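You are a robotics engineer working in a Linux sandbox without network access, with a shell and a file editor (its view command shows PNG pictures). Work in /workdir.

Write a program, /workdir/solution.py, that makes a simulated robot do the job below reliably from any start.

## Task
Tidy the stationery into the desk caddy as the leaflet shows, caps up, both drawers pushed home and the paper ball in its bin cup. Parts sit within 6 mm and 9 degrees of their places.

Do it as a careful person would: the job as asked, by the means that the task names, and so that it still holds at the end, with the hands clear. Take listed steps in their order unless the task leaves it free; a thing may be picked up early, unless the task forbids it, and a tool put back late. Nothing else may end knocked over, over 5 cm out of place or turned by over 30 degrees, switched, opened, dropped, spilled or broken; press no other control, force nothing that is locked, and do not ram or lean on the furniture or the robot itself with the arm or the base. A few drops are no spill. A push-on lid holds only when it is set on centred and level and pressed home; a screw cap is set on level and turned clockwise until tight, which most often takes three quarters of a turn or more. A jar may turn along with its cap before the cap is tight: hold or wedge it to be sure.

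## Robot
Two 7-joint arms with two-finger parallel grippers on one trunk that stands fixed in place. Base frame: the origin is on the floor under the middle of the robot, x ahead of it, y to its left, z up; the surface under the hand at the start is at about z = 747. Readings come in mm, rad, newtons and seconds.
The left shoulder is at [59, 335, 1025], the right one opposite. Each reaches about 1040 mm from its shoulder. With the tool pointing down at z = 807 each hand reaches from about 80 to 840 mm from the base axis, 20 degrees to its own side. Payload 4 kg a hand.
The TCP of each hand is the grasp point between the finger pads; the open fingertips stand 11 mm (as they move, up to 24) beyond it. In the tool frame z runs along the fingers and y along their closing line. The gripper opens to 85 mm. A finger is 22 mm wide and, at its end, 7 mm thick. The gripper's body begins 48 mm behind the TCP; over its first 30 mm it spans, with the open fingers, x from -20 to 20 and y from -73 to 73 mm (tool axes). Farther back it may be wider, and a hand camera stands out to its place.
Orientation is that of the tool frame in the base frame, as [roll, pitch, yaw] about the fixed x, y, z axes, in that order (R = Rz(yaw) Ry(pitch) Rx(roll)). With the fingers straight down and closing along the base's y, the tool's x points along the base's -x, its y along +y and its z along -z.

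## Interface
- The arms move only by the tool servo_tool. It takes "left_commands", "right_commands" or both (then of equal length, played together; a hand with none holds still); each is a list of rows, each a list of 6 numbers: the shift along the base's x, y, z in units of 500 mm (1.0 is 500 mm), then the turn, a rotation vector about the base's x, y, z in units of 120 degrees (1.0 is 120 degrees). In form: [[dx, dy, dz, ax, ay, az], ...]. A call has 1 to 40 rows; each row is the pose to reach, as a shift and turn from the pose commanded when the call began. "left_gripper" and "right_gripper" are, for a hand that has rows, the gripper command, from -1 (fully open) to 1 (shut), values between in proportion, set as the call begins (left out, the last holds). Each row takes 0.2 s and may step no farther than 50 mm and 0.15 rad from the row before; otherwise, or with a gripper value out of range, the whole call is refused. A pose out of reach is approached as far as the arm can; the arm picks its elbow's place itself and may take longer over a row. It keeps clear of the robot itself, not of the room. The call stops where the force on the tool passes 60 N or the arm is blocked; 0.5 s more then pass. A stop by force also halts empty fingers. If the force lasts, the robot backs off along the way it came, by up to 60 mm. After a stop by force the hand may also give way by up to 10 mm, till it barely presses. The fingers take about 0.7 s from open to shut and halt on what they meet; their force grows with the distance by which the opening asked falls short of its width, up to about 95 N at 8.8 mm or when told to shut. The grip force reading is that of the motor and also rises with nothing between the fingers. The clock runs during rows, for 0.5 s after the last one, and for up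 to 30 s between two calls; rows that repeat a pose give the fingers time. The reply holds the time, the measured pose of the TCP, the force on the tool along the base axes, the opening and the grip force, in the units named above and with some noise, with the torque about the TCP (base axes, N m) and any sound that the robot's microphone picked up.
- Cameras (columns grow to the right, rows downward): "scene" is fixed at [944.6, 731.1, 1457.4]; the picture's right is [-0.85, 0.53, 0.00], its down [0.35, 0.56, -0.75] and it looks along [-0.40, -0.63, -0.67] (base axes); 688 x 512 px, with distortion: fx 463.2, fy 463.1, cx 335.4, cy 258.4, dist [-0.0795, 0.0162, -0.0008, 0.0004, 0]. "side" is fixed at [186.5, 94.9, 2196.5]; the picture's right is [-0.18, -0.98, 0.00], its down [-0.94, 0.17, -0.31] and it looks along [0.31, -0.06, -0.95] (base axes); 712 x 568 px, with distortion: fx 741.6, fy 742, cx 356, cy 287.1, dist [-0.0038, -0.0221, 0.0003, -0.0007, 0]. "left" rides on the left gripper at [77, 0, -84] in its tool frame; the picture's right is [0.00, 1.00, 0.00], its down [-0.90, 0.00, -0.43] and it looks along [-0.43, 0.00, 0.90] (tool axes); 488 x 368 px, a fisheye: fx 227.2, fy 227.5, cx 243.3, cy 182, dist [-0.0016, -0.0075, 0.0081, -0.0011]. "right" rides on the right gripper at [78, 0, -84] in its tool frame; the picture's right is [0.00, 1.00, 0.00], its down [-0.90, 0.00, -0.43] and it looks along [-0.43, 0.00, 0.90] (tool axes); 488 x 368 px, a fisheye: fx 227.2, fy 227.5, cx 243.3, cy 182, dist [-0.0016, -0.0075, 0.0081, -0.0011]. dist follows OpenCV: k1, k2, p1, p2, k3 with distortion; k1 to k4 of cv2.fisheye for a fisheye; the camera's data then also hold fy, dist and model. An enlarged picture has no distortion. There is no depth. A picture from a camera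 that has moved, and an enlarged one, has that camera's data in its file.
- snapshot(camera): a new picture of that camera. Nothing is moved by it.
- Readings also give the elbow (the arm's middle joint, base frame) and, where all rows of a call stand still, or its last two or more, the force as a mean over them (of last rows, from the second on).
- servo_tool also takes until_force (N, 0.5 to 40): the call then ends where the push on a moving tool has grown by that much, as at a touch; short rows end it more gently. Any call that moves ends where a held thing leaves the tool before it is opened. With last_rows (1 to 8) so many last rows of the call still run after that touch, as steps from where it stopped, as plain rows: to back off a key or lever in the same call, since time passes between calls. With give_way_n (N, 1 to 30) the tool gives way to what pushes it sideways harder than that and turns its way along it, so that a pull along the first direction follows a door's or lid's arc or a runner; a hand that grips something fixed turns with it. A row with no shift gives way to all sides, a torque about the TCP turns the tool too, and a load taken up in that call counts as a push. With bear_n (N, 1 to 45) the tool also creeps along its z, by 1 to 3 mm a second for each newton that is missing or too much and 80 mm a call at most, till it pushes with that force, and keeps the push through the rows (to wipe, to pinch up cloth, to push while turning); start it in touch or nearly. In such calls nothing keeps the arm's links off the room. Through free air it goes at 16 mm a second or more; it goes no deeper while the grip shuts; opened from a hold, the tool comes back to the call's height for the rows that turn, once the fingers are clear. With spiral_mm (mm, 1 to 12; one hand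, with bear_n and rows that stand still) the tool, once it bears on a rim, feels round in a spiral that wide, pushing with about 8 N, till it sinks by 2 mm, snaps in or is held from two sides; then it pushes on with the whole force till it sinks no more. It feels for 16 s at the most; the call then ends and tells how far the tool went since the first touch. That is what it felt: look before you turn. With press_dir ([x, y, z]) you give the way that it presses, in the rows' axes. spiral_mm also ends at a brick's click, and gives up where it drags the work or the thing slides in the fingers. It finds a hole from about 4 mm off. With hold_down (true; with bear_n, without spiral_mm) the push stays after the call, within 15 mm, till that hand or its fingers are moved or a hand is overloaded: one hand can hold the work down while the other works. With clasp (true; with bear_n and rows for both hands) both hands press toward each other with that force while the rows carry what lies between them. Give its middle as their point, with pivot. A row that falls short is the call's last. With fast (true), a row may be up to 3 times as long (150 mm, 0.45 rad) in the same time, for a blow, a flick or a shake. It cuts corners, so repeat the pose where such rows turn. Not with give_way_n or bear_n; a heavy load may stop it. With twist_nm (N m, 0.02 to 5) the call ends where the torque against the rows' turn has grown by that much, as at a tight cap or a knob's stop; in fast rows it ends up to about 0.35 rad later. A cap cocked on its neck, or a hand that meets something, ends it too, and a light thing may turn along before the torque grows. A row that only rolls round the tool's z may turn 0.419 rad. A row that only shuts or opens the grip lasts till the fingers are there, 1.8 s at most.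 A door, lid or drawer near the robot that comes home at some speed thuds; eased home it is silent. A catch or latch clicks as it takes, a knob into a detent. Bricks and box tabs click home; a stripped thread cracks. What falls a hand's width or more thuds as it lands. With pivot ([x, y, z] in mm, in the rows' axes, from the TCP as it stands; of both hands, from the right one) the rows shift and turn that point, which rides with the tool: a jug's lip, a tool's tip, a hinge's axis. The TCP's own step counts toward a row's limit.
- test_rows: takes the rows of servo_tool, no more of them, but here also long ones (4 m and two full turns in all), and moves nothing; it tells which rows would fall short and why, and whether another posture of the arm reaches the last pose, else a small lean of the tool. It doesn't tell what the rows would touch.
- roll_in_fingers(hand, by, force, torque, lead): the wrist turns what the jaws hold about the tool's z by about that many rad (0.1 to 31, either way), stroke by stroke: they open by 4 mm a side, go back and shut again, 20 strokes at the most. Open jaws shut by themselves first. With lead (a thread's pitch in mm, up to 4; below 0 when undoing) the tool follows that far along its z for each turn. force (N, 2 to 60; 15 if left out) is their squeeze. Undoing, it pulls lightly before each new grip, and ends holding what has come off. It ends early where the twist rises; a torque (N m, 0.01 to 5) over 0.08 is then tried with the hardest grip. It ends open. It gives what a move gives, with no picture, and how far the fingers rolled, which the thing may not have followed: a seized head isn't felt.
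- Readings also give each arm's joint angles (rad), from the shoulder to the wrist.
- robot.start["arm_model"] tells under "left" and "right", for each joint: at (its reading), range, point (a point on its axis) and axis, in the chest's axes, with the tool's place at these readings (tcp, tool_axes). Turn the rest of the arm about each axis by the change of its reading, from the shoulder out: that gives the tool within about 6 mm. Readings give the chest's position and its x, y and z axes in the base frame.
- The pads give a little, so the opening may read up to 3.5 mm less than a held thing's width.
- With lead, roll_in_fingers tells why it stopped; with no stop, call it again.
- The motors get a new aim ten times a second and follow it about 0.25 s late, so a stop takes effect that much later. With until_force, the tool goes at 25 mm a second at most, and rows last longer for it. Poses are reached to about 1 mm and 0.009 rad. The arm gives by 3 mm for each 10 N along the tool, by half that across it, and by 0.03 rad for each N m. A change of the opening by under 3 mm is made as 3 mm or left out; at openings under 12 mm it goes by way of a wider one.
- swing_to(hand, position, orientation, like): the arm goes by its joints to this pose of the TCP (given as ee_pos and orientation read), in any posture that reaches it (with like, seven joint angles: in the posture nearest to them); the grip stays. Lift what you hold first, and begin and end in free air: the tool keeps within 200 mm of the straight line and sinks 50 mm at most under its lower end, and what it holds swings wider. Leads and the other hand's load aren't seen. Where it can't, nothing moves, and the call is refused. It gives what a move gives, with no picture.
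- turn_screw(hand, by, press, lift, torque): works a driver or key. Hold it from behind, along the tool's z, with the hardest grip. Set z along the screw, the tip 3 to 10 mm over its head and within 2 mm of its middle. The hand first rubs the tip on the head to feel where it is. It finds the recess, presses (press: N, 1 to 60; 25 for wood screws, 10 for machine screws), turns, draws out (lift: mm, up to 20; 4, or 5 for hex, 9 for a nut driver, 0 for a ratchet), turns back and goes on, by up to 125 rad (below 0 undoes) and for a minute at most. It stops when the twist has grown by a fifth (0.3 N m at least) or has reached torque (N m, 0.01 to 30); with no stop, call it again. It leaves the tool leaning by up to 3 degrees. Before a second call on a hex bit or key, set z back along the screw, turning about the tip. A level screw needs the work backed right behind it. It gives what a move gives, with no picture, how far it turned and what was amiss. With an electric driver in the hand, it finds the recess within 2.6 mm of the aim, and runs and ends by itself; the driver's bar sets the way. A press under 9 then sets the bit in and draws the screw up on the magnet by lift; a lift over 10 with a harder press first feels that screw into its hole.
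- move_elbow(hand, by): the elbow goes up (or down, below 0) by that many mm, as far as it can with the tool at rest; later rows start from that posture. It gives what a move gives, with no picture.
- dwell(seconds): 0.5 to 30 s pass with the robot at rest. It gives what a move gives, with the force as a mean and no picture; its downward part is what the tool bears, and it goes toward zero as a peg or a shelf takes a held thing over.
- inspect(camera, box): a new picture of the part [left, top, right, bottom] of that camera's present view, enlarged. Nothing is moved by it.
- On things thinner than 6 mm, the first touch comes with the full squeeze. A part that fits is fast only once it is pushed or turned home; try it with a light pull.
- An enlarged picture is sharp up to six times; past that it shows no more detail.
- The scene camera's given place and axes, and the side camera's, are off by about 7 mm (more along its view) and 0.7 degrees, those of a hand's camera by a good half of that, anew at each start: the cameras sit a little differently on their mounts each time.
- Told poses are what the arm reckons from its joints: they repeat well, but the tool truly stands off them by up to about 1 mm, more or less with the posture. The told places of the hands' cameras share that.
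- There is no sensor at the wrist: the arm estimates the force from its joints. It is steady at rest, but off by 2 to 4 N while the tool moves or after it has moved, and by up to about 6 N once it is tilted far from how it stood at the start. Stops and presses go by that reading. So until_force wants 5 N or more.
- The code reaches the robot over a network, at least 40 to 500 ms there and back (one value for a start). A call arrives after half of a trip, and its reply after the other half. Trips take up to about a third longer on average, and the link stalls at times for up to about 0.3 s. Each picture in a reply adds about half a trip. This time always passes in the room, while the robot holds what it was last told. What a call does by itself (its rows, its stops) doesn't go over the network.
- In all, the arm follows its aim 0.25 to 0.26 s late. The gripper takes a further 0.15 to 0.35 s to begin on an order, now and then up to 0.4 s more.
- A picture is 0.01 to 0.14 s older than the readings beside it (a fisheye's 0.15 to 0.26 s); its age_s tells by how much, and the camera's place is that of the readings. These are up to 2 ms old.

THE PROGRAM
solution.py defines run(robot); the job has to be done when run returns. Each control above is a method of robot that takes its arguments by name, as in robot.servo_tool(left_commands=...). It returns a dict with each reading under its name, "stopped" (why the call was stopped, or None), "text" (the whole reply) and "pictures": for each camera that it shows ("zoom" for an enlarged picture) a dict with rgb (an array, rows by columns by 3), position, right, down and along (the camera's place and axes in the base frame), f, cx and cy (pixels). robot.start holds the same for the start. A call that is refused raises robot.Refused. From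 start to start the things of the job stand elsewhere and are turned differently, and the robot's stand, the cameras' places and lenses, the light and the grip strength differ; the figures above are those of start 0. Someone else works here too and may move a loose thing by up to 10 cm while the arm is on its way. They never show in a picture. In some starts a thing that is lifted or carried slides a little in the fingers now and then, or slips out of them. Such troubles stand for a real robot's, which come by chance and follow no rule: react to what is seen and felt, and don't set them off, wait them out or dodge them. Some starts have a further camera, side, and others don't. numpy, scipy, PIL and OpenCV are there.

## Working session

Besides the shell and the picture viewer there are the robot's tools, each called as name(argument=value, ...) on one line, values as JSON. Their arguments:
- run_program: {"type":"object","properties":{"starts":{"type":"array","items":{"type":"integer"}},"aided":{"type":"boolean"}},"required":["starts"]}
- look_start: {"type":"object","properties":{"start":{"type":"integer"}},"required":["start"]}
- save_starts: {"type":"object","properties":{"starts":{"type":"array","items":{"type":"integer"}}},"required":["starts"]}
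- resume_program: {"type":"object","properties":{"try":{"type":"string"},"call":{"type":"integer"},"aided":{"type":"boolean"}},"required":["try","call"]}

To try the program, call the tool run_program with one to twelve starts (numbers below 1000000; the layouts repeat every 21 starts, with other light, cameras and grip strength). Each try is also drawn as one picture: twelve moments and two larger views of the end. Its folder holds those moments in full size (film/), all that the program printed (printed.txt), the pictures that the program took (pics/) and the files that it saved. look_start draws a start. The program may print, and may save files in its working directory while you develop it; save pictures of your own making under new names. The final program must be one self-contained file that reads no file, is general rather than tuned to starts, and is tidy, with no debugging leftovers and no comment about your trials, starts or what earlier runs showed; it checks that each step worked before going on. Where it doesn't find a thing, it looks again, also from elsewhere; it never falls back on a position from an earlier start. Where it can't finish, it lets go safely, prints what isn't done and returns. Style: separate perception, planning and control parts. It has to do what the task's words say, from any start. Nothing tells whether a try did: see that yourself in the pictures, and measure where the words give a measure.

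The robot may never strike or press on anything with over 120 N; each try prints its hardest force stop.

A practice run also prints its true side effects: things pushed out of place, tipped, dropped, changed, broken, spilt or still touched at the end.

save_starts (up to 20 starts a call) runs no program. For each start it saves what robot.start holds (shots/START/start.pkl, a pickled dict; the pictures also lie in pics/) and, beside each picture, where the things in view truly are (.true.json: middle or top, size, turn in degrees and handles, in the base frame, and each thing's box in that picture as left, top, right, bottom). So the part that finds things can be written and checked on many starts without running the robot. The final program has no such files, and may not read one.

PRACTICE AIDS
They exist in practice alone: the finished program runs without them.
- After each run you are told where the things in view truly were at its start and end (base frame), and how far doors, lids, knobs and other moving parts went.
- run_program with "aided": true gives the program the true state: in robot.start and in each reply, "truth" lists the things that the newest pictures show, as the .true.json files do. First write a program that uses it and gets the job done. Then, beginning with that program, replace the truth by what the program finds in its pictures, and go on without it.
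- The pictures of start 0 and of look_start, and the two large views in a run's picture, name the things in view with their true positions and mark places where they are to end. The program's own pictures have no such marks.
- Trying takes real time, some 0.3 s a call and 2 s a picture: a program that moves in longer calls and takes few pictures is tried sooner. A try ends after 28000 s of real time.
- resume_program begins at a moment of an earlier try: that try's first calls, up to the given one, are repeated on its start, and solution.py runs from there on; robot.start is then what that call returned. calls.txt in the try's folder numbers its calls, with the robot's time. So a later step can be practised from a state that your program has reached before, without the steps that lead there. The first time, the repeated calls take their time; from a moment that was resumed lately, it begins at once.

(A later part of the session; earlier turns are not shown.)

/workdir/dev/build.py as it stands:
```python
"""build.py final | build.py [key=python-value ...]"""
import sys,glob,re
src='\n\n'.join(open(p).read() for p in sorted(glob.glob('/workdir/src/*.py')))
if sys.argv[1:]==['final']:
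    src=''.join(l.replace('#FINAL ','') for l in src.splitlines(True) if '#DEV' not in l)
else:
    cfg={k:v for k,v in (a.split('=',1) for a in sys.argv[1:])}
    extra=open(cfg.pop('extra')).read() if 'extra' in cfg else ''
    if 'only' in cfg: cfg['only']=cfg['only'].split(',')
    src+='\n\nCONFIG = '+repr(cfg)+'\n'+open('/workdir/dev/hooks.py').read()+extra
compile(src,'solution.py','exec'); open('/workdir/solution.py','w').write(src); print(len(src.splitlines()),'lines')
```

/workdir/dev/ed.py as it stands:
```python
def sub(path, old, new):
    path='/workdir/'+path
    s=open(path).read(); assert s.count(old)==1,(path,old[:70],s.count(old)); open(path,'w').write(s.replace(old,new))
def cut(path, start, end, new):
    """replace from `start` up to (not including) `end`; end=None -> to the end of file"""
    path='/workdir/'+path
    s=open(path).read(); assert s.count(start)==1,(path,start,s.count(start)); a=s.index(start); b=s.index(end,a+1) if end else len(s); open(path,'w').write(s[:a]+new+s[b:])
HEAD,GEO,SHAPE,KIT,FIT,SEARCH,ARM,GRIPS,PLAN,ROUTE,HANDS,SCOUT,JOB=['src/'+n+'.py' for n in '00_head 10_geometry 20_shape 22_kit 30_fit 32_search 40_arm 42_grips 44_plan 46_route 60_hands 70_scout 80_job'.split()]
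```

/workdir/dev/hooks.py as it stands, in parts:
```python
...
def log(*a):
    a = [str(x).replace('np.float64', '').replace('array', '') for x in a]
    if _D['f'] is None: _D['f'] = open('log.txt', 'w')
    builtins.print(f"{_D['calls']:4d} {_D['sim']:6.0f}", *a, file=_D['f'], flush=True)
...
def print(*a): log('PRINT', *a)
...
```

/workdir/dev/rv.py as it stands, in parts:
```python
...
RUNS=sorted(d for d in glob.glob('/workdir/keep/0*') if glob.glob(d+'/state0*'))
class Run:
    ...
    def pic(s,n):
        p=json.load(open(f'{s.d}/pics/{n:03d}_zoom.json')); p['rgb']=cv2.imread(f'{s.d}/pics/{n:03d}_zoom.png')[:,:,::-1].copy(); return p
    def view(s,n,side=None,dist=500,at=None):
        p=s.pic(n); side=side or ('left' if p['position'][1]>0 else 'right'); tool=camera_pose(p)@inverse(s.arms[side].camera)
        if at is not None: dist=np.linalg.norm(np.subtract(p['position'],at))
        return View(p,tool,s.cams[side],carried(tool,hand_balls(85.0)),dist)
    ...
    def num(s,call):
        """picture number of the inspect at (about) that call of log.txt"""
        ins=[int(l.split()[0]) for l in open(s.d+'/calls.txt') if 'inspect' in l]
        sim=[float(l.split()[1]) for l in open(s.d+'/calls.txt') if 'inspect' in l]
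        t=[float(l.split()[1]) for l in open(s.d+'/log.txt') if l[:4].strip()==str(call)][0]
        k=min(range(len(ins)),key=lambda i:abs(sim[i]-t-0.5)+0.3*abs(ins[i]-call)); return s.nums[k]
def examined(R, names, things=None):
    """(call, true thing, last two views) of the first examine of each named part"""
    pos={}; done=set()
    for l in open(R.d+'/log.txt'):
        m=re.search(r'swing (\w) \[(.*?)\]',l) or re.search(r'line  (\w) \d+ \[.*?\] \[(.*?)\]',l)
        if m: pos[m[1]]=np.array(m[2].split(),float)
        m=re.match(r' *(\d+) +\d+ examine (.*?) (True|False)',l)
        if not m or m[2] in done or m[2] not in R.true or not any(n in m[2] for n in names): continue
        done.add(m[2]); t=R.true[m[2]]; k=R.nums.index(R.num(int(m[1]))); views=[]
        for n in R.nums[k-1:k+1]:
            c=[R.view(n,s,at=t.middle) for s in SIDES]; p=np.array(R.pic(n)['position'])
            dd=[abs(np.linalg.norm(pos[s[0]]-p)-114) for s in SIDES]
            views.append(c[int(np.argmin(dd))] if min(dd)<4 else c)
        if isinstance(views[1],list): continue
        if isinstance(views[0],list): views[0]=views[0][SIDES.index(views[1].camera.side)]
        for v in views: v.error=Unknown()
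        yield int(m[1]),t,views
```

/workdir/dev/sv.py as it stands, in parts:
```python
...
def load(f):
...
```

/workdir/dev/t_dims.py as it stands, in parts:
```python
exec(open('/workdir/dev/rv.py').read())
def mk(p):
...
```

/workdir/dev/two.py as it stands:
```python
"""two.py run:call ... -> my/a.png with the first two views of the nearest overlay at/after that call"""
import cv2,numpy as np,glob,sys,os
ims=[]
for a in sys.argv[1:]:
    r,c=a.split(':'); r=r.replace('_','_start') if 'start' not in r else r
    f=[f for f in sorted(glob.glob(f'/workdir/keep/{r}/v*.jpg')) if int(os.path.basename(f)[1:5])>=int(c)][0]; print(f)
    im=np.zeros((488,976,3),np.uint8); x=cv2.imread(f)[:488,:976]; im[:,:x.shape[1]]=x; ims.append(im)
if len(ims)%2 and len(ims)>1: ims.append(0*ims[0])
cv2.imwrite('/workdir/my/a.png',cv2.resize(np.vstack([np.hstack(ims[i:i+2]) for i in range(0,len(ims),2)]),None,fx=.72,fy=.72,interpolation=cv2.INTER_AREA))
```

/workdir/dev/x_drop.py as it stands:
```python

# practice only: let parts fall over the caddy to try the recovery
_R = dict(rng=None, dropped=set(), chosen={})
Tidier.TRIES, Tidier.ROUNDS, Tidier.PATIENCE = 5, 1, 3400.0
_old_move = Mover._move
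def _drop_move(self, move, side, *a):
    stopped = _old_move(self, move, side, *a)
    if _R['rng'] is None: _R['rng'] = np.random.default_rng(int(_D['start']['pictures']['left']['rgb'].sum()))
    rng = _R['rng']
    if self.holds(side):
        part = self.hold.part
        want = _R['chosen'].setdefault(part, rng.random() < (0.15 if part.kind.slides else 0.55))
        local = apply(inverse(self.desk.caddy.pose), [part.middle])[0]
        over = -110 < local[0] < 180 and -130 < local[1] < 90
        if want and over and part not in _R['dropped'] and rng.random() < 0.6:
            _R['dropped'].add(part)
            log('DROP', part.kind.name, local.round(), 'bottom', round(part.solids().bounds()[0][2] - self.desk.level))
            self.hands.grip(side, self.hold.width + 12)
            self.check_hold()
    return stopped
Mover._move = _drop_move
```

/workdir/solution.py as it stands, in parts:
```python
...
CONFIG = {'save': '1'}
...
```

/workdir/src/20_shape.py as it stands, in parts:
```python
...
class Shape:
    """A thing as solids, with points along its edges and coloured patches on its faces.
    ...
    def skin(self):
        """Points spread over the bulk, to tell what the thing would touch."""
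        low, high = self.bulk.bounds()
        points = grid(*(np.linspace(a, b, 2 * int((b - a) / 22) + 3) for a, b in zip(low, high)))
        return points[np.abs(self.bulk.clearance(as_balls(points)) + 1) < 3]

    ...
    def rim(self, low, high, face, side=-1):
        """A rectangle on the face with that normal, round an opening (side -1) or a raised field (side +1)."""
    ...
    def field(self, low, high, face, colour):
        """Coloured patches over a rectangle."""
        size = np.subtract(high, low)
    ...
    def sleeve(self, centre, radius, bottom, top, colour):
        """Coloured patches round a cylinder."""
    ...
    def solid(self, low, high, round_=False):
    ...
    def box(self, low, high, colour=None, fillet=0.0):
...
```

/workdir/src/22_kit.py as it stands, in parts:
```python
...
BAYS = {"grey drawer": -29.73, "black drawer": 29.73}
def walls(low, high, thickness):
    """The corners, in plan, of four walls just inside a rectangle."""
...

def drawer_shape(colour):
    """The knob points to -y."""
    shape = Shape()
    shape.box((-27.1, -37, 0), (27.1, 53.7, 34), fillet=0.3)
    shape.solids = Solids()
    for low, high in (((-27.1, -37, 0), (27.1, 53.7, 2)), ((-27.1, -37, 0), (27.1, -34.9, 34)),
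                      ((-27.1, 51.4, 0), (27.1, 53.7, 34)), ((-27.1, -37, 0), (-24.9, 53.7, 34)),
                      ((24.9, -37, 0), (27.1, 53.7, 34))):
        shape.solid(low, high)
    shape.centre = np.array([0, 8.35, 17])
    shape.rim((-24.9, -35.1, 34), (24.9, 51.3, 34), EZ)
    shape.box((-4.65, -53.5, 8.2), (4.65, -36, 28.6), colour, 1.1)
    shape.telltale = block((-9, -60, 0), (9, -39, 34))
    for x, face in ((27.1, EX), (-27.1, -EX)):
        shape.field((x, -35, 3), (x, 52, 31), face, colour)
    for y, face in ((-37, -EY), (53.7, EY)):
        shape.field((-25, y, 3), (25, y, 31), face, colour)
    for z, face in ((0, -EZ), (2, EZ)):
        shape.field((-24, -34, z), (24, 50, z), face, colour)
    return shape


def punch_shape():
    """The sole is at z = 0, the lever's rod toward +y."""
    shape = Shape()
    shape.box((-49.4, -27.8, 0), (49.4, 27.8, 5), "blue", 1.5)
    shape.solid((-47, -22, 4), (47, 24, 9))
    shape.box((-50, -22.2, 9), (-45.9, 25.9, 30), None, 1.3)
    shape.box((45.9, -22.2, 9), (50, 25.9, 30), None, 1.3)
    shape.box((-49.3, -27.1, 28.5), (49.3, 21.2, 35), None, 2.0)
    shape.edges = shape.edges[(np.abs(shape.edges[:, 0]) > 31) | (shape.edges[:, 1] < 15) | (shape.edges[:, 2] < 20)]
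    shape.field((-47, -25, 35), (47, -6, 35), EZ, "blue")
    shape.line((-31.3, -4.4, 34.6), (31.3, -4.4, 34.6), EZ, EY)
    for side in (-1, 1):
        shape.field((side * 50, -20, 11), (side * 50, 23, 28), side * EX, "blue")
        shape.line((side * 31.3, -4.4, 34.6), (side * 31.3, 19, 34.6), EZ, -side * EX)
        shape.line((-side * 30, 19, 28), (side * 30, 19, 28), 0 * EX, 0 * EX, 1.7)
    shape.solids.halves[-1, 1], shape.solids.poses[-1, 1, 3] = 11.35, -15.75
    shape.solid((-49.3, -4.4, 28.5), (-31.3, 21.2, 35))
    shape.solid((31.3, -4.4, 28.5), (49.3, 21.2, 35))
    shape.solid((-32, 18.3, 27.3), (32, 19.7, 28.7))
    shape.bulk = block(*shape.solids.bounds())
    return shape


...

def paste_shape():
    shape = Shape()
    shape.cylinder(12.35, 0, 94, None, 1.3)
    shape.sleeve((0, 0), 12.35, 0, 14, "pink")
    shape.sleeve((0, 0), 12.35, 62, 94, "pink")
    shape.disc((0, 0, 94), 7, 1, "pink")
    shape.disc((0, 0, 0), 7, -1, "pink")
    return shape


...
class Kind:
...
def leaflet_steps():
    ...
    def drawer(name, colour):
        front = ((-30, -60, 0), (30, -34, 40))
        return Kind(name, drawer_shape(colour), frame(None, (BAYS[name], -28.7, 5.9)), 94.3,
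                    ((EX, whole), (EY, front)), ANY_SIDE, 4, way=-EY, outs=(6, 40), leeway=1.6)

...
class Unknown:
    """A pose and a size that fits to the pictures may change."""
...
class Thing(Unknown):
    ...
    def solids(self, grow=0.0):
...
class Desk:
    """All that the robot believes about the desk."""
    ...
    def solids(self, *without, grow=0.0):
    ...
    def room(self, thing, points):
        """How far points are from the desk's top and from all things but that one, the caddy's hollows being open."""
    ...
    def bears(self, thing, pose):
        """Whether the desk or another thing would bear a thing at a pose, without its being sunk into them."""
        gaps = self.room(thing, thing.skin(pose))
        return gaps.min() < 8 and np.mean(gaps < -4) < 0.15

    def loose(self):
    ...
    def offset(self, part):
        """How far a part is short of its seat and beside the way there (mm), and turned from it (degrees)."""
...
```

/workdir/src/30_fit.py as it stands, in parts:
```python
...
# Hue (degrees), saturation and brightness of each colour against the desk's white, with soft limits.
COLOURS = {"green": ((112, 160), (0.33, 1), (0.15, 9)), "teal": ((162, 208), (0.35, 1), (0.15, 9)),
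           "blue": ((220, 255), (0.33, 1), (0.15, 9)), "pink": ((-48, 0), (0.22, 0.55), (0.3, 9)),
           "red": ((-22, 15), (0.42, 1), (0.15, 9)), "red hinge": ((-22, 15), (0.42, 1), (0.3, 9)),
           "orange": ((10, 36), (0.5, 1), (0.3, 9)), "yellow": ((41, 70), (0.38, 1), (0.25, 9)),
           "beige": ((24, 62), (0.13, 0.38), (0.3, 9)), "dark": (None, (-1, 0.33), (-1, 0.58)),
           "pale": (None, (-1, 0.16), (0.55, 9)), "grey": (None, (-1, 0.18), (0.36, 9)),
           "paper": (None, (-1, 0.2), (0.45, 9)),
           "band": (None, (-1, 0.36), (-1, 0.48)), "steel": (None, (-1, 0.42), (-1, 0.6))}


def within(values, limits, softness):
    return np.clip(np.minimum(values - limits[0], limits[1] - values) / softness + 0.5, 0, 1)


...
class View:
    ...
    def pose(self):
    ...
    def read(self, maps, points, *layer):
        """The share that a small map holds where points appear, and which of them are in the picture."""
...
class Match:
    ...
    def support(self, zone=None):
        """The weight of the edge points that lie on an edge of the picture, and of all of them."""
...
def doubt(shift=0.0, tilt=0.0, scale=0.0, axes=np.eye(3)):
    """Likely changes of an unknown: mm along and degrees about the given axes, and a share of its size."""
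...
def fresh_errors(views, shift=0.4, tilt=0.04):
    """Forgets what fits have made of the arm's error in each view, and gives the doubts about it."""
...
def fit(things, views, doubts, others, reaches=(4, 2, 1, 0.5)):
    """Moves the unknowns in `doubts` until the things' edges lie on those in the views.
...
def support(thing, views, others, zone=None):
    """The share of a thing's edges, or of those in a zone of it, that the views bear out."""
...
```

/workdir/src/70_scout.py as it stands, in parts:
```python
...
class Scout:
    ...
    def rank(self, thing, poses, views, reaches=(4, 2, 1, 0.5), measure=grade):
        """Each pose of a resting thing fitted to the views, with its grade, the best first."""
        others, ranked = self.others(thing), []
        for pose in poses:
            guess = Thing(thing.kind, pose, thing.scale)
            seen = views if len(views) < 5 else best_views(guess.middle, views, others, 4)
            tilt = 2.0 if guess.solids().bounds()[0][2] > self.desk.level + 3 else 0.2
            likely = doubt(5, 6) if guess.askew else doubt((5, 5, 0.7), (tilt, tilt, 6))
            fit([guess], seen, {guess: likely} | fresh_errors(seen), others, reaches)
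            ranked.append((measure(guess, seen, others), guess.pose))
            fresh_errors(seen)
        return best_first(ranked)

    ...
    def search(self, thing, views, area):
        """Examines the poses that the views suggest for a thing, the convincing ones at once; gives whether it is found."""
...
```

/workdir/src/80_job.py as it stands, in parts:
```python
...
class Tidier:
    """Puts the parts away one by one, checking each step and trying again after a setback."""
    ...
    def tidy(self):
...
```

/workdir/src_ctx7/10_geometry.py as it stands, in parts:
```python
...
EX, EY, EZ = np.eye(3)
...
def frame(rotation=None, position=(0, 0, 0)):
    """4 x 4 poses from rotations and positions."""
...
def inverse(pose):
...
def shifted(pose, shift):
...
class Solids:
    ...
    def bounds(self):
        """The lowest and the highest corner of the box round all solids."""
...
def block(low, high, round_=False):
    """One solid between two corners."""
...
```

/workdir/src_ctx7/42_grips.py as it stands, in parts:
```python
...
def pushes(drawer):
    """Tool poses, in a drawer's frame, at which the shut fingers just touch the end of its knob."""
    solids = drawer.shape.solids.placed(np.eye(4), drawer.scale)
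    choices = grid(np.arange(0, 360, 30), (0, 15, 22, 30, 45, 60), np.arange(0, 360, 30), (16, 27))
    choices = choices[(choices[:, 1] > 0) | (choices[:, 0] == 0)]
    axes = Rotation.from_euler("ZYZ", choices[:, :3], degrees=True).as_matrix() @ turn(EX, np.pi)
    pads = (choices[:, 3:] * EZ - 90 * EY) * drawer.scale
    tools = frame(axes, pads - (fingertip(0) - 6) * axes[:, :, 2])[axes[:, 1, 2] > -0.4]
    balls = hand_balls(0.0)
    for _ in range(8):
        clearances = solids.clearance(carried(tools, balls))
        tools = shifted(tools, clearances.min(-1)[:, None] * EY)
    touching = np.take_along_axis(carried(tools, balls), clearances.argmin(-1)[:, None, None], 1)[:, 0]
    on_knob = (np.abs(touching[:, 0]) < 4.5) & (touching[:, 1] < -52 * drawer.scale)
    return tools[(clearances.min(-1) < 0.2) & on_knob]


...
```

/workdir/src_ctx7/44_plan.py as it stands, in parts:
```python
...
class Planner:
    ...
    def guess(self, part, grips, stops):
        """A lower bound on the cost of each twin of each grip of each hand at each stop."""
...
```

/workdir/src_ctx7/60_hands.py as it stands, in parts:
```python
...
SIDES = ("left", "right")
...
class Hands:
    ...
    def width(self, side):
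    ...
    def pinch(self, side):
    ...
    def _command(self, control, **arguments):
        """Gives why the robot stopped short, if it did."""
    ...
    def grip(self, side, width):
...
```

```bash
cd /workdir && cat > /tmp/e.py <<'EOF'
exec(open('/workdir/dev/ed.py').read())
cut(KIT, 'def drawer_shape(colour):', 'def punch_shape():', '''def drawer_shape(colour):
    """The knob points to -y."""
    shape, low, high = Shape(), (-27.15, -35.7), (27.15, 53.7)
    shape.box((*low, 0), (*high, 33.9), fillet=0.3)
    shape.solids, shape.centre = block((*low, 0), (*high, 2)), np.array([0, 9.0, 17])
    for near, far in walls(low, high, 2.3):
        shape.solid((*near, 0), (*far, 33.9))
    shape.rim((-24.9, -33.35, 33.9), (24.9, 51.3, 33.9), EZ)
    shape.box((-4.65, -53.1, 8.2), (4.65, -35.7, 28.4), colour, 1.1)
    shape.telltale = block((-9, -60, 0), (9, -38, 34))
    for x, face in ((27.15, EX), (-27.15, -EX)):
        shape.field((x, -34, 3), (x, 52, 31), face, colour)
    for y, face in ((-35.7, -EY), (53.7, EY)):
        shape.field((-25, y, 3), (25, y, 31), face, colour)
    for z, face in ((0, -EZ), (2, EZ)):
        shape.field((-24, -32, z), (24, 50, z), face, colour)
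    return shape


''')
sub(KIT, 'front = ((-30, -60, 0), (30, -34, 40))', 'front = ((-30, -60, 0), (30, -32.5, 40))')
sub(GRIPS, 'touching[:, 1] < -52 * drawer.scale', 'touching[:, 1] < -51.5 * drawer.scale')
sub(KIT, '''    shape.sleeve((0, 0), 12.35, 0, 14, "pink")
    shape.sleeve((0, 0), 12.35, 62, 94, "pink")
''', '''    shape.sleeve((0, 0), 12.35, 0, 14, "pink")
    shape.sleeve((0, 0), 12.35, 63, 72, "pink collar")
    shape.sleeve((0, 0), 12.35, 72, 94, "pink")
''')
sub(KIT, '''def paste_shape():
''', '''def paste_shape():
    """Its label, which only the collar tells apart from the cap, lies nearer to the foot."""
''')
cut(FIT, 'COLOURS = {', 'def within(', '''COLOURS = {"green": ((112, 160), (0.33, 1), (0.15, 9)), "teal": ((162, 208), (0.35, 1), (0.15, 9)),
           "blue": ((220, 255), (0.33, 1), (0.15, 9)), "pink": ((-48, 0), (0.22, 0.55), (0.3, 9)),
           "red": ((-22, 15), (0.42, 1), (0.15, 9)), "red hinge": ((-22, 15), (0.42, 1), (0.3, 9)),
           "orange": ((10, 36), (0.5, 1), (0.3, 9)), "yellow": ((41, 70), (0.38, 1), (0.25, 9)),
           "beige": ((24, 62), (0.13, 0.38), (0.3, 9)), "dark": (None, (-1, 0.33), (-1, 0.58)),
           "pale": (None, (-1, 0.16), (0.55, 9)), "grey": (None, (-1, 0.18), (0.36, 9)),
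           "paper": (None, (-1, 0.2), (0.45, 9)), "pink collar": ((-48, 0), (0.22, 0.55), (0.3, 9)),
           "band": (None, (-1, 0.36), (-1, 0.48)), "steel": (None, (-1, 0.42), (-1, 0.6))}


''')
EOF
python3 /tmp/e.py; cat > dev/t_home.py <<'EOF'
exec(open('/workdir/dev/rv.py').read())
out=[]
for d in RUNS:
    if d.split('/')[-1][:3] in('029','030'): continue
    R=Run(d); pos={}
    for l in open(R.d+'/log.txt'):
        m=re.search(r'swing (\w) \[(.*?)\]',l) or re.search(r'line  (\w) \d+ \[.*?\] \[(.*?)\]',l)
        if m: pos.setdefault(m[1],[]).append(np.array(m[2].split(),float))
        m=re.match(r' *(\d+) +\d+ DONE (\w+ drawer) \[(.*?)\]',l)
        if not m or not os.path.exists(f'{R.d}/state{int(m[1]):04d}.pkl'): continue
        st=pickle.load(open(f'{R.d}/state{int(m[1]):04d}.pkl','rb')); D=Desk()
        for t,v in zip([D.caddy]+D.parts,st['things']): t.pose,t.scale,t.known=v[:3]
        t=D.parts['black' in m[2]]; k=R.nums.index(R.num(int(m[1]))); views=[]
        for n in R.nums[k-3:k+1]:
            p=np.array(R.pic(n)['position']); dd=[min(abs(np.linalg.norm(q-p)-114) for q in pos[s[0]][-4:]) for s in SIDES]
            v=R.view(n,SIDES[int(np.argmin(dd))],at=t.middle); v.error=views[-1].error if len(views)%2 else Unknown(); views.append(v)
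        fit([t,D.caddy],views,{t:doubt((.6,3,.4),(.4,.3,.6),axes=D.caddy.pose[:3,:3]),D.caddy:doubt((2,2,.3),(.05,.05,1))}|fresh_errors(views),D.solids(t,D.caddy))
        out.append([float(m[3].split()[0]),*(inverse(D.caddy.pose)@t.pose)[1:3,3]/t.scale,D.offset(t)[0],support(t,views,D.solids(t,grow=.5))])
print(len(out)); print(np.percentile(out,[0,10,50,90,100],axis=0).T.round(2))
EOF
OMP_NUM_THREADS=1 python3 dev/t_home.py
```

```text
51
[[ -0.3    0.1    0.4    0.9    1.6 ]
 [-30.72 -29.81 -29.4  -29.04 -28.77]
 [  4.86   5.31   5.54   5.73   5.91]
 [  0.07   0.4    0.79   1.28   1.97]
 [  0.31   0.43   0.68   0.8    0.84]]
```

```bash
cd /workdir && cat > /tmp/e.py <<'EOF'
exec(open('/workdir/dev/ed.py').read())
sub(KIT, 'frame(None, (BAYS[name], -28.7, 5.9)), 94.3,', 'frame(None, (BAYS[name], -29.2, 6.0)), 93.8,')
sub(KIT, '''        gaps = self.room(thing, thing.skin(pose))
        return gaps.min() < 8 and np.mean(gaps < -4) < 0.15
''', '''        skin = thing.skin(pose)
        gaps = self.room(thing, skin)
        return gaps.min() < 8 and np.mean(gaps < -4) < 0.15 and skin[:, 2].min() > self.level - 6
''')
sub(SCOUT, '''            tilt = 2.0 if guess.solids().bounds()[0][2] > self.desk.level + 3 else 0.2
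''', '''            height = guess.solids().bounds()[0][2] - self.desk.level
            guess.pose, tilt = shifted(pose, -height * (height < -2.5) * EZ), 2.0 if height > 3 else 0.2
''')
EOF
python3 /tmp/e.py; awk '$1>=845 && $1<=984' keep/031_start87/log.txt | grep -vE "tiles|PRINT|glance (caddy|punch|memo|tape|paste|stapler|corr|paper|black|grey)" | awk '!/swing/ || $1<870' | cut -c1-190 | tail -52; grep -i -E "crack|crush|sound|thud" keep/031_start87/calls.txt | head
```

```text
 866   1654    SOUND heard crack
 867   1655    line  l 1 [0. 0. 0.] [528.7 401.8 808.7] F [0.7, -3.6, -1.0] w 43.5 0.0 43.5 
 867   1655 SETBACK staple box the staple box slipped out of the fingers | err [ 0.38 -0.63 16.02] dyaw 0 tilt 0
 868   1657    line  l 6 [-0.1  0.1 80. ] [528.8 402.2 888.2] F [0.9, -3.0, -0.9] w 43.5 0.1  
 869   1660    swing l [530.5 381.1 938.6] qerr 0.01 perr 0.7 0.1 
 875   1668 search  staple box [((0.51), ([524., 416., 751.]), 0), ((0.29), ([525., 430., 751.]), 0)] 
 875   1668 search  staple box [((0.6), ([522., 414., 757.]), 90), ((0.6), ([521., 414., 757.]), 90), ((0.58), ([528., 416., 752.]), 180)] 
 875   1668 search  staple box [((0.66), ([525., 416., 759.]), 111), ((0.64), ([524., 416., 757.]), 112), ((0.64), ([526., 417., 757.]), 108)] 
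 875   1668 search  staple box [] 
 875   1668 search  staple box [] 
 875   1668 search  staple box [] 
 883   1698 examine staple box False [(0.3), (0.3), (0.3), (0.3), (0.3), (0.29)] 110 | err [ -0.02 -14.51   3.03] dyaw -1 tilt 0
 888   1711 examine staple box False [(0.32), (0.32), (0.29), (0.23), (0.2), (0.16)] 71 | err [-2.59 -0.98  1.86] dyaw 180 tilt 0
 892   1720 examine staple box False [(0.35), (0.35), (0.35), (0.31), (0.31), (0.3)] 74 | err [-1.64 -0.46  1.58] dyaw -179 tilt 0
 900   1737 examine staple box False [(0.38), (0.38), (0.37), (0.26), (0.24), (0.19)] 70 | err [1.26 2.08 5.12] dyaw -175 tilt 0
 903   1743 examine staple box False [(0.3), (0.3), (0.29), (0.23), (0.2), (0.17)] 111 | err [ 1.15 -1.68  5.69] dyaw 1 tilt 0
 907   1751 examine staple box False [(0.28), (0.27), (0.26), (0.23), (0.19), (0.17)] 71 | err [0.36 1.95 3.51] dyaw 2 tilt 0
 916   1770 examine staple box False [(0.46), (0.41), (0.41), (0.38), (0.38), (0.28)] 19 | err [-0.05 -0.31  2.1 ] dyaw 3 tilt 0
 921   1778 examine staple box True [(0.42)] 14 | err [-0.96 -0.4  -0.89] dyaw -1 tilt 0
 926   1790 examine staple box True [(0.55)] 6 | err [-0.37 -0.09 -1.36] dyaw -0 tilt 0
 930   1790 plan staple box 1.7 l30/w33@[530. 403. 775.] > l30/w33@[672. -34. 821.]out0 rt 1683
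 931   1794    line  l 1 [0. 0. 0.] [468.4 479.5 884.4] F [3.4, -3.1, 1.4] w 43.5 0.0 43.5 
 936   1804 glance staple box 0.44 5.0 17.7 | err [-0.37 -0.09 -1.36] dyaw -0 tilt 0
 936   1804 SETBACK staple box the staple box isn't where it was | err [-0.37 -0.09 -1.36] dyaw -0 tilt 0
 941   1812 examine staple box True [(0.45)] 4 | err [-0.41  0.02 -0.37] dyaw -1 tilt 0
 942   1812 plan staple box 1.7 l29/w33@[528. 403. 776.] > l30/w33@[672. -34. 821.]out0 rt 1698
 943   1814    line  l 1 [0. 0. 0.] [448.4 312.8 837.7] F [0.6, -4.0, -2.1] w 43.5 0.0 43.5 
 947   1822 glance staple box 0.44 5.3 24.7 | err [-0.41  0.02 -0.37] dyaw -1 tilt 0
 947   1822 SETBACK staple box the staple box isn't where it was | err [-0.41  0.02 -0.37] dyaw -1 tilt 0
 952   1830 examine staple box True [(0.51)] 4 | err [-1.83 -0.45  0.36] dyaw 1 tilt 0
 953   1830 plan staple box 1.7 l30/w33@[528. 402. 777.] > l30/w33@[672. -34. 821.]out0 rt 1711
 954   1832    line  l 1 [0. 0. 0.] [448.3 312.8 837.9] F [1.3, -3.6, -3.0] w 43.5 0.1 43.5 
 958   1840 glance staple box 0.54 0.4 1.9 | err [-1.83 -0.45  0.36] dyaw 1 tilt 0
 959   1844    line  l 14 [ -9.55  26.52 -47.82] [526.  402.7 776.1] F [0.6, -4.9, -0.4] w 43.5 0.0  
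 960   1845    line  l 1 [0. 0. 0.] [526.2 402.5 776.6] F [0.9, -4.3, -0.8] w 31.6 0.0 31.5 
 961   1847    line  l 1 [0. 0. 0.] [526.2 402.5 776.5] F [0.9, -4.2, -0.8] w 36.4 0.0 36.5 
 962   1848    line  l 1 [0. 0. 0.] [526.2 402.5 776.6] F [0.8, -4.2, -0.8] w 30.3 0.1 30.3 
 963   1849    line  l 1 [0. 0. 0.] [526.2 402.5 776.5] F [0.8, -4.2, -0.8] w 43.5 0.0 43.5 
 964   1851    line  l 7 [  6.31 -26.43  47.85] [532.8 376.1 824.2] F [0.3, -3.5, -0.2] w 43.5 0.1  
 964   1851 SETBACK staple box the fingers didn't close on the staple box as they should | err [-1.79 -0.29  0.02] dyaw 0 tilt 0
 970   1861 examine staple box True [(0.56)] 2 | err [ 2.01  0.46 -0.51] dyaw 0 tilt 0
 971   1861 plan staple box 1.7 l30/w33@[528. 403. 776.] > l30/w33@[672. -34. 821.]out0 rt 1730
 972   1863    line  l 1 [0. 0. 0.] [447.1 312.1 838.3] F [0.7, -4.0, -2.1] w 43.5 0.0 43.5 
 976   1870 glance staple box 0.56 0.4 0.4 | err [ 2.01  0.46 -0.51] dyaw 0 tilt 0
 977   1874    line  l 14 [ -6.35  26.67 -47.67] [528.1 403.2 775.9] F [1.5, -3.8, -1.7] w 43.5 0.0  
 978   1876    line  l 1 [0. 0. 0.] [528.  403.  776.1] F [1.6, -3.6, -1.3] w 31.6 0.0 31.5 
 979   1877    line  l 1 [0. 0. 0.] [528.  403.  776.1] F [1.7, -3.7, -1.3] w 36.4 0.0 36.5 
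 980   1878    line  l 1 [0. 0. 0.] [528.  403.  776.1] F [1.7, -3.6, -1.4] w 30.3 0.0 30.3 
 981   1880    line  l 1 [0. 0. 0.] [528.  403.  776.1] F [1.7, -3.7, -1.4] w 43.5 0.0 43.5 
 982   1882    line  l 7 [  6.4  -26.67  47.75] [533.7 375.6 823.1] F [0.8, -3.4, -0.3] w 43.5 0.0  
 982   1882 SETBACK staple box the fingers didn't close on the staple box as they should | err [ 1.64  0.2  -0.5 ] dyaw 1 tilt 0
 982   1882 CHECKPOINT tape rt 1742 cpu 161
```

```bash
cd /workdir && awk '$1>=846 && $1<=866' keep/031_start87/log.txt | grep -vE "tiles|PRINT|swing|glance (caddy|punch|memo|tape|paste|stapler|corr|paper|black|grey)" | cut -c1-190; cat dev/closes.py; python3 dev/two.py 031_87:916 031_87:970
```

```text
 854   1632 examine staple box False [(0.82)] 0 | err [ 0.35  0.01 -0.14] dyaw 0 tilt 0
 856   1632 plan staple box 1.7 l30/w33@[529. 402. 776.] > l30/w33@[672. -34. 821.]out0 rt 1558
 857   1635    line  l 1 [0. 0. 0.] [508.2 410.9 908.4] F [2.8, -2.6, -0.7] w 43.9 0.0 43.5 
 863   1647 glance staple box 0.88 0.4 0.1 | err [ 0.35  0.01 -0.14] dyaw 0 tilt 0
 864   1651    line  l 14 [ -5.11  26.82 -47.7 ] [528.6 402.  775.9] F [1.4, -5.3, 1.4] w 43.9 0.0  
 865   1652    line  l 1 [0. 0. 0.] [528.7 402.2 776.4] F [0.9, -5.2, 1.1] w 32.6 18.2 31.5 
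 866   1654    line  l 5 [-0.15  0.15 45.16] [528.8 401.7 808.7] F [0.8, -3.8, -0.8] w 31.3 0.1  stopped in row 4 (left hand): the held thing left the tool; the commanded pose is now the mea
 866   1654    SOUND heard crack
import sys,re,glob
rows={}
for p in sorted(glob.glob('/workdir/runs/%s*/log.txt'%sys.argv[1])):
    L=open(p).read().splitlines(); name=None; plan=None
    for i,l in enumerate(L):
        m=re.match(r'\s*\d+\s+\d+ plan (.*?) [\d.inf]+ (\S+?)@\[(.*?)\]',l)
        if m: name,plan,z=m.group(1),m.group(2),m.group(3).split()[-1]
        m=re.search(r'line  \w 1 \[0. 0. 0.\].* w ([\d.]+) ([\d.]+) ([\d.]+)',l)
        if m and name and float(m.group(2))>0.8 and float(m.group(3))>0: rows.setdefault(name,[]).append(f"{p.split('start')[1][:-8]}:{plan} ask{m.group(3)} rd{m.group(1)} F{m.group(2)}")
for k,v in rows.items():
    if len(sys.argv)<3 or k in sys.argv[2:]: print(k); print('   '+' | '.join(v))
/workdir/keep/031_start87/v0916_examine.jpg
/workdir/keep/031_start87/v0970_examine.jpg
```

```bash
cd /workdir && python3 dev/closes.py 0 "staple box" | tr '|' '\n' | awk '{printf "%s;", $0} NR%4==0{print ""}'; echo; cat dev/x_crack.py; grep -l crack runs/*/log.txt
```

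```text
staple box;   1:l30/w55 ask53.4 rd54.8 F3.6 ; 1:l30/w55 ask53.4 rd54.8 F4.9 ; 1:l30/w55 ask53.4 rd54.8 F4.9 ;
 64:l30/w54 ask51.5 rd54.0 F6.4 ; 74:l0/w54 ask51.3 rd54.0 F12.0 ; 76:l30/w54 ask51.3 rd53.9 F10.1 ; 83:l45/w32 ask29.3 rd32.4 F26.4 ;
 63:l30/w52 ask48.5 rd51.1 F3.9 ; 63:l30/w52 ask45.5 rd49.6 F7.9 ; 65:l45/w33 ask30.0 rd32.7 F19.2 ; 66:l30/w55 ask52.2 rd55.1 F14.3 ;
 67:r45/w32 ask28.9 rd32.0 F24.9 ; 69:l30/w31 ask28.2 rd31.2 F30.7 ; 79:r30/w53 ask49.8 rd52.7 F8.6 ; 80:r15/w33 ask30.9 rd32.3 F11.8 ;
 80:r15/w33 ask30.9 rd32.3 F10.8 ; 68:r30/w54 ask52.2 rd54.5 F4.0 ; 71:l0/w56 ask53.8 rd55.2 F2.2 ; 71:l0/w56 ask52.6 rd55.2 F5.4 ;
 70:l0/w52 ask50.1 rd52.1 F5.8 ; 72:r0/w55 ask53.3 rd54.3 F3.8 ; 72:r0/w55 ask53.3 rd54.3 F2.8 ; 72:r0/w55 ask52.1 rd54.3 F7.6 ;
 75:l0/w56 ask53.8 rd55.2 F6.2 ; 78:l30/w51 ask49.4 rd51.3 F9.9 ; 80:r15/w33 ask30.9 rd32.3 F9.9 ; 73:l45/w34 ask31.6 rd33.2 F5.5 ;
 77:r0/w55 ask53.2 rd55.2 F9.1 ; 81:l60/w55 ask53.4 rd55.2 F8.1 ; 82:l60/w32 ask30.3 rd32.0 F9.1 ; 88:r60/w32 ask30.1 rd31.5 F25.4 ;
 99:l15/w51 ask49.5 rd51.5 F8.7 ; 84:l30/w31 ask29.2 rd31.4 F14.2 ; 85:l30/w55 ask52.6 rd54.2 F11.5 ; 86:l60/w33 ask30.8 rd32.8 F6.5 ;
 87:l30/w33 ask31.5 rd32.6 F18.2 ; 89:r30/w54 ask52.1 rd54.0 F3.5 ; 89:r30/w54 ask50.9 rd54.0 F6.0 ; 90:l30/w31 ask29.4 rd31.3 F5.2 ;
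 91:l45/w52 ask49.9 rd51.9 F10.2 ; 91:l45/w52 ask49.9 rd51.9 F9.9 ; 92:l0/w55 ask53.3 rd55.2 F14.3;

def _crack(robot):
    job = Tidier(robot); dev_resume(job); h = job.hands
    pts = grid((660, 730), (-70, 5), (785, 830)); ims = []
    def shot():
        ims.append(np.vstack([cv2.resize(dev_draw(h.zoom(s, pts), [], Solids()), (400, 400)) for s in SIDES]))
        log([t for t in _D['now'] if t['name'] == 'staple box'])
    for w in (42.4, 39.3, 0):
        h.grip('left', w); shot()
    cv2.imwrite('a.png', np.hstack(ims))
CONFIG['main'] = _crack
runs/017_start63/log.txt
runs/019_start63/log.txt
runs/021_start63/log.txt
runs/022_start63/log.txt
runs/031_start87/log.txt
```

```bash
cd /workdir
cat > dev/x_crack2.py <<'EOF'

def _close(self, side, width, kind):
    h = self.hands; out = []
    for short in (-0.4, 0, 0.4, 0.8, 1.2, 1.6, 2.0, 2.5, 3, 3.6, 4.3, 5, 6, 7, 9):
        h.grip(side, width + 4); h.grip(side, width - short); a = h.pinch(side), h.reading.get('heard')
        h._command(h.robot.dwell, seconds=3); out.append(f"{short}:{a[0]}/{h.pinch(side)}({width - h.width(side):.1f})")
        if a[1] or h.reading.get('heard'): out.append('CRACK'); break
    log('RESULT', round(width, 1), *out); h.grip(side, width + 10); raise KeyError
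Tidier.close = _close
def _main(robot):
    try: Tidier(robot).tidy()
    except KeyError: pass
CONFIG['main'] = _main
EOF
python3 dev/build.py "only=staple box" extra=dev/x_crack2.py
```

```text
2923 lines
```

run_program(starts=[87,63,88,86,90,69], aided=true)

```text
start 87: the program ran to its end; ended at 363 s after 169 calls; force stops 0; side effects: tidy staples broken; picture: runs/032_start87/film.png
truly, at the start (base frame, mm): desk caddy middle [705.0, -52.0, 791.0], turned -98.0 degrees; pocket punch middle [717.0, 239.0, 759.0], turned 12.0 degrees; pocket stapler middle [646.0, 425.0, 756.0], turned 158.0 degrees; memo block middle [717.0, -343.0, 779.0], turned -114.0 degrees; paste stick middle [762.0, -264.0, 790.0], turned 64.0 degrees; correction fluid middle [872.0, -24.0, 778.0], turned -55.0 degrees; board marker middle [560.0, -331.0, 751.0], turned -95.0 degrees; board marker middle [621.0, -423.0, 751.0], turned 68.0 degrees; sticky tape middle [598.0, 153.0, 749.0], turned 65.0 degrees; staple box middle [526.0, 417.0, 751.0], turned 10.0 degrees; clip drawer middle [517.0, 17.0, 759.0], turned -19.0 degrees; clip drawer middle [530.0, -143.0, 759.0], turned -106.0 degrees; paper ball middle [521.0, -237.0, 758.0], turned -131.0 degrees
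truly, at the end (base frame, mm): desk caddy middle [705.0, -52.0, 791.0], turned -98.0 degrees; pocket punch middle [717.0, 239.0, 759.0], turned 12.0 degrees; pocket stapler middle [646.0, 425.0, 756.0], turned 158.0 degrees; memo block middle [717.0, -343.0, 779.0], turned -114.0 degrees; paste stick middle [762.0, -264.0, 790.0], turned 64.0 degrees; correction fluid middle [872.0, -24.0, 778.0], turned -55.0 degrees; board marker middle [560.0, -331.0, 751.0], turned -95.0 degrees; board marker middle [621.0, -423.0, 751.0], turned 68.0 degrees; sticky tape middle [598.0, 153.0, 749.0], turned 65.0 degrees; staple box middle [526.0, 417.0, 751.0], turned 10.0 degrees; clip drawer middle [517.0, 17.0, 759.0], turned -19.0 degrees; clip drawer middle [530.0, -143.0, 759.0], turned -106.0 degrees; paper ball middle [521.0, -237.0, 758.0], turned -131.0 degrees
truly, parts that move: end desk cable flap turns from 0 (shut) to 95 (open) degrees: 9.5 at the start, 9.5 to 9.5 on the way, 9.5 at the end

start 63: the program ran to its end; ended at 425 s after 195 calls; force stops 0; side effects: tidy staples broken; picture: runs/032_start63/film.png
truly, at the start (base frame, mm): desk caddy middle [715.0, -39.0, 794.0], turned -82.0 degrees; pocket punch middle [471.0, 182.0, 764.0], turned -16.0 degrees; pocket stapler middle [440.0, 316.0, 761.0], turned 23.0 degrees; memo block middle [831.0, 6.0, 782.0], turned -30.0 degrees; paste stick middle [737.0, -209.0, 793.0], turned -130.0 degrees; correction fluid middle [587.0, 103.0, 782.0], turned -170.0 degrees; board marker middle [554.0, -330.0, 756.0], turned -68.0 degrees; board marker middle [591.0, -395.0, 756.0], turned 109.0 degrees; sticky tape middle [514.0, 67.0, 755.0], turned 173.0 degrees; staple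 box middle [640.0, 423.0, 757.0], turned -152.0 degrees; clip drawer middle [684.0, 238.0, 764.0], turned 42.0 degrees; clip drawer middle [519.0, -55.0, 764.0], turned -141.0 degrees; paper ball middle [671.0, -244.0, 763.0], turned -83.0 degrees
truly, at the end (base frame, mm): desk caddy middle [715.0, -39.0, 794.0], turned -82.0 degrees; pocket punch middle [471.0, 182.0, 764.0], turned -16.0 degrees; pocket stapler middle [440.0, 316.0, 761.0], turned 23.0 degrees; memo block middle [831.0, 6.0, 782.0], turned -30.0 degrees; paste stick middle [737.0, -209.0, 793.0], turned -130.0 degrees; correction fluid middle [587.0, 103.0, 782.0], turned -170.0 degrees; board marker middle [554.0, -330.0, 756.0], turned -68.0 degrees; board marker middle [591.0, -395.0, 756.0], turned 109.0 degrees; sticky tape middle [514.0, 67.0, 755.0], turned 173.0 degrees; staple box middle [642.0, 425.0, 757.0], turned -152.0 degrees; clip drawer middle [684.0, 238.0, 764.0], turned 42.0 degrees; clip drawer middle [519.0, -55.0, 764.0], turned -141.0 degrees; paper ball middle [671.0, -244.0, 763.0], turned -83.0 degrees; desk caddy leaflet middle [850.0, 360.0, 884.0], turned -79.0 degrees; end desk cable flap middle [1006.0, -184.0, 757.0], turned to 9.4 degrees (shut 0.0, open 95.0)
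truly, parts that move: end desk cable flap turns from 0 (shut) to 95 (open) degrees: 9.4 at the start, 9.4 to 9.4 on the way, 9.4 at the end

start 88: the program ran to its end; ended at 399 s after 177 calls; force stops 0; side effects: none; picture: runs/032_start88/film.png
truly, at the start (base frame, mm): desk caddy middle [705.0, -232.0, 798.0], turned -105.0 degrees; pocket punch middle [513.0, -242.0, 767.0], turned 30.0 degrees; pocket stapler middle [663.0, 41.0, 764.0], turned -154.0 degrees; memo block middle [662.0, -542.0, 786.0], turned 80.0 degrees; paste stick middle [549.0, -406.0, 796.0], turned -88.0 degrees; correction fluid middle [751.0, -418.0, 785.0], turned -14.0 degrees; board marker middle [467.0, -485.0, 759.0], turned -104.0 degrees; board marker middle [581.0, -606.0, 759.0], turned 72.0 degrees; sticky tape middle [837.0, 145.0, 757.0], turned -1.0 degrees; staple box middle [768.0, 59.0, 759.0], turned 111.0 degrees; clip drawer middle [569.0, -136.0, 767.0], turned 87.0 degrees; clip drawer middle [488.0, -377.0, 767.0], turned 172.0 degrees; paper ball middle [637.0, -416.0, 766.0], turned -78.0 degrees
truly, at the end (base frame, mm): desk caddy middle [705.0, -232.0, 798.0], turned -105.0 degrees; pocket punch middle [513.0, -242.0, 767.0], turned 30.0 degrees; pocket stapler middle [663.0, 41.0, 764.0], turned -154.0 degrees; memo block middle [662.0, -542.0, 786.0], turned 80.0 degrees; paste stick middle [549.0, -406.0, 796.0], turned -88.0 degrees; correction fluid middle [751.0, -418.0, 785.0], turned -14.0 degrees; board marker middle [467.0, -485.0, 759.0], turned -104.0 degrees; board marker middle [581.0, -606.0, 759.0], turned 72.0 degrees; sticky tape middle [837.0, 145.0, 757.0], turned -1.0 degrees; staple box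 middle [769.0, 60.0, 759.0], turned 110.0 degrees; clip drawer middle [569.0, -136.0, 767.0], turned 87.0 degrees; clip drawer middle [488.0, -377.0, 767.0], turned 172.0 degrees; paper ball middle [637.0, -416.0, 766.0], turned -78.0 degrees; desk caddy leaflet middle [1005.0, -67.0, 887.0], turned -98.0 degrees
truly, parts that move: end desk cable flap turns from 0 (shut) to 95 (open) degrees: -0 at the start, -0 to -0 on the way, -0 at the end

start 86: the program ran to its end; ended at 356 s after 183 calls; force stops 0; side effects: none; picture: runs/032_start86/film.png
truly, at the start (base frame, mm): desk caddy middle [753.0, -181.0, 795.0], turned -103.0 degrees; pocket punch middle [628.0, 209.0, 764.0], turned -156.0 degrees; pocket stapler middle [584.0, 365.0, 761.0], turned 3.0 degrees; memo block middle [716.0, -446.0, 783.0], turned 165.0 degrees; paste stick middle [672.0, -510.0, 794.0], turned 72.0 degrees; correction fluid middle [643.0, -81.0, 783.0], turned 139.0 degrees; board marker middle [480.0, -284.0, 756.0], turned -121.0 degrees; board marker middle [458.0, -448.0, 756.0], turned 67.0 degrees; sticky tape middle [821.0, 99.0, 754.0], turned 161.0 degrees; staple box middle [778.0, 325.0, 756.0], turned 155.0 degrees; clip drawer middle [513.0, 71.0, 764.0], turned -11.0 degrees; clip drawer middle [478.0, -146.0, 764.0], turned -89.0 degrees; paper ball middle [653.0, -360.0, 763.0], turned -135.0 degrees
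truly, at the end (base frame, mm): desk caddy middle [753.0, -181.0, 795.0], turned -103.0 degrees; pocket punch middle [628.0, 209.0, 764.0], turned -156.0 degrees; pocket stapler middle [584.0, 365.0, 761.0], turned 3.0 degrees; memo block middle [716.0, -446.0, 783.0], turned 165.0 degrees; paste stick middle [672.0, -510.0, 794.0], turned 72.0 degrees; correction fluid middle [643.0, -81.0, 783.0], turned 139.0 degrees; board marker middle [480.0, -284.0, 756.0], turned -121.0 degrees; board marker middle [458.0, -448.0, 756.0], turned 67.0 degrees; sticky tape middle [821.0, 99.0, 754.0], turned 161.0 degrees; staple box middle [779.0, 325.0, 756.0], turned 155.0 degrees; clip drawer middle [513.0, 71.0, 764.0], turned -11.0 degrees; clip drawer middle [478.0, -146.0, 764.0], turned -89.0 degrees; paper ball middle [653.0, -360.0, 763.0], turned -135.0 degrees; desk caddy leaflet middle [1002.0, 91.0, 876.0], turned -101.0 degrees
truly, parts that move: end desk cable flap turns from 0 (shut) to 95 (open) degrees: 11.8 at the start, 11.8 to 11.8 on the way, 11.8 at the end

start 90: the program ran to its end; ended at 407 s after 197 calls; force stops 0; side effects: tidy staples broken; picture: runs/032_start90/film.png
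truly, at the start (base frame, mm): desk caddy middle [694.0, -152.0, 805.0], turned 93.0 degrees; pocket punch middle [458.0, 88.0, 775.0], turned -175.0 degrees; pocket stapler middle [681.0, 190.0, 773.0], turned 96.0 degrees; memo block middle [757.0, -419.0, 794.0], turned -46.0 degrees; paste stick middle [814.0, -138.0, 804.0], turned -130.0 degrees; correction fluid middle [567.0, 280.0, 793.0], turned 125.0 degrees; board marker middle [481.0, -338.0, 768.0], turned -121.0 degrees; board marker middle [630.0, -482.0, 768.0], turned 79.0 degrees; sticky tape middle [724.0, 54.0, 766.0], turned 28.0 degrees; staple box middle [586.0, 409.0, 768.0], turned -5.0 degrees; clip drawer middle [619.0, 47.0, 775.0], turned 100.0 degrees; clip drawer middle [552.0, -85.0, 775.0], turned -152.0 degrees; paper ball middle [578.0, -209.0, 774.0], turned -101.0 degrees
truly, at the end (base frame, mm): desk caddy middle [694.0, -152.0, 805.0], turned 93.0 degrees; pocket punch middle [458.0, 88.0, 775.0], turned -175.0 degrees; pocket stapler middle [681.0, 190.0, 773.0], turned 96.0 degrees; memo block middle [757.0, -419.0, 794.0], turned -46.0 degrees; paste stick middle [814.0, -138.0, 804.0], turned -130.0 degrees; correction fluid middle [567.0, 280.0, 793.0], turned 125.0 degrees; board marker middle [481.0, -338.0, 768.0], turned -121.0 degrees; board marker middle [630.0, -482.0, 768.0], turned 79.0 degrees; sticky tape middle [724.0, 54.0, 766.0], turned 28.0 degrees; staple box middle [586.0, 409.0, 768.0], turned -5.0 degrees; clip drawer middle [619.0, 47.0, 775.0], turned 100.0 degrees; clip drawer middle [552.0, -85.0, 775.0], turned -152.0 degrees; paper ball middle [578.0, -209.0, 774.0], turned -101.0 degrees; desk caddy leaflet middle [860.0, 279.0, 885.0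], turned -84.0 degrees; end desk cable flap middle [942.0, -289.0, 759.0], turned to -0.0 degrees (shut 0.0, open 95.0)
truly, parts that move: end desk cable flap turns from 0 (shut) to 95 (open) degrees: -0 at the start, -0 to -0 on the way, -0 at the end

start 69: the program ran to its end; ended at 492 s after 226 calls; force stops 0; side effects: none; picture: runs/032_start69/film.png
truly, at the start (base frame, mm): desk caddy middle [694.0, -152.0, 805.0], turned 93.0 degrees; pocket punch middle [458.0, 88.0, 775.0], turned -175.0 degrees; pocket stapler middle [681.0, 190.0, 773.0], turned 96.0 degrees; memo block middle [757.0, -419.0, 794.0], turned -46.0 degrees; paste stick middle [814.0, -138.0, 804.0], turned -130.0 degrees; correction fluid middle [567.0, 280.0, 793.0], turned 125.0 degrees; board marker middle [481.0, -338.0, 768.0], turned -121.0 degrees; board marker middle [630.0, -482.0, 768.0], turned 79.0 degrees; sticky tape middle [724.0, 54.0, 766.0], turned 28.0 degrees; staple box middle [586.0, 409.0, 768.0], turned -5.0 degrees; clip drawer middle [619.0, 47.0, 775.0], turned 100.0 degrees; clip drawer middle [552.0, -85.0, 775.0], turned -152.0 degrees; paper ball middle [578.0, -208.0, 774.0], turned -101.0 degrees
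truly, at the end (base frame, mm): desk caddy middle [694.0, -152.0, 805.0], turned 93.0 degrees; pocket punch middle [458.0, 88.0, 775.0], turned -175.0 degrees; pocket stapler middle [681.0, 190.0, 773.0], turned 96.0 degrees; memo block middle [757.0, -419.0, 794.0], turned -46.0 degrees; paste stick middle [814.0, -138.0, 804.0], turned -130.0 degrees; correction fluid middle [567.0, 280.0, 793.0], turned 125.0 degrees; board marker middle [481.0, -338.0, 768.0], turned -121.0 degrees; board marker middle [630.0, -482.0, 768.0], turned 79.0 degrees; sticky tape middle [724.0, 54.0, 766.0], turned 28.0 degrees; staple box middle [621.0, 461.0, 768.0], turned -6.0 degrees; clip drawer middle [619.0, 47.0, 775.0], turned 100.0 degrees; clip drawer middle [552.0, -85.0, 775.0], turned -152.0 degrees; paper ball middle [578.0, -208.0, 774.0], turned -101.0 degrees; desk caddy leaflet middle [860.0, 279.0, 885.0], turned -84.0 degrees
truly, parts that move: end desk cable flap turns from 0 (shut) to 95 (open) degrees: -0 at the start, -0 to -0 on the way, -0 at the end
```

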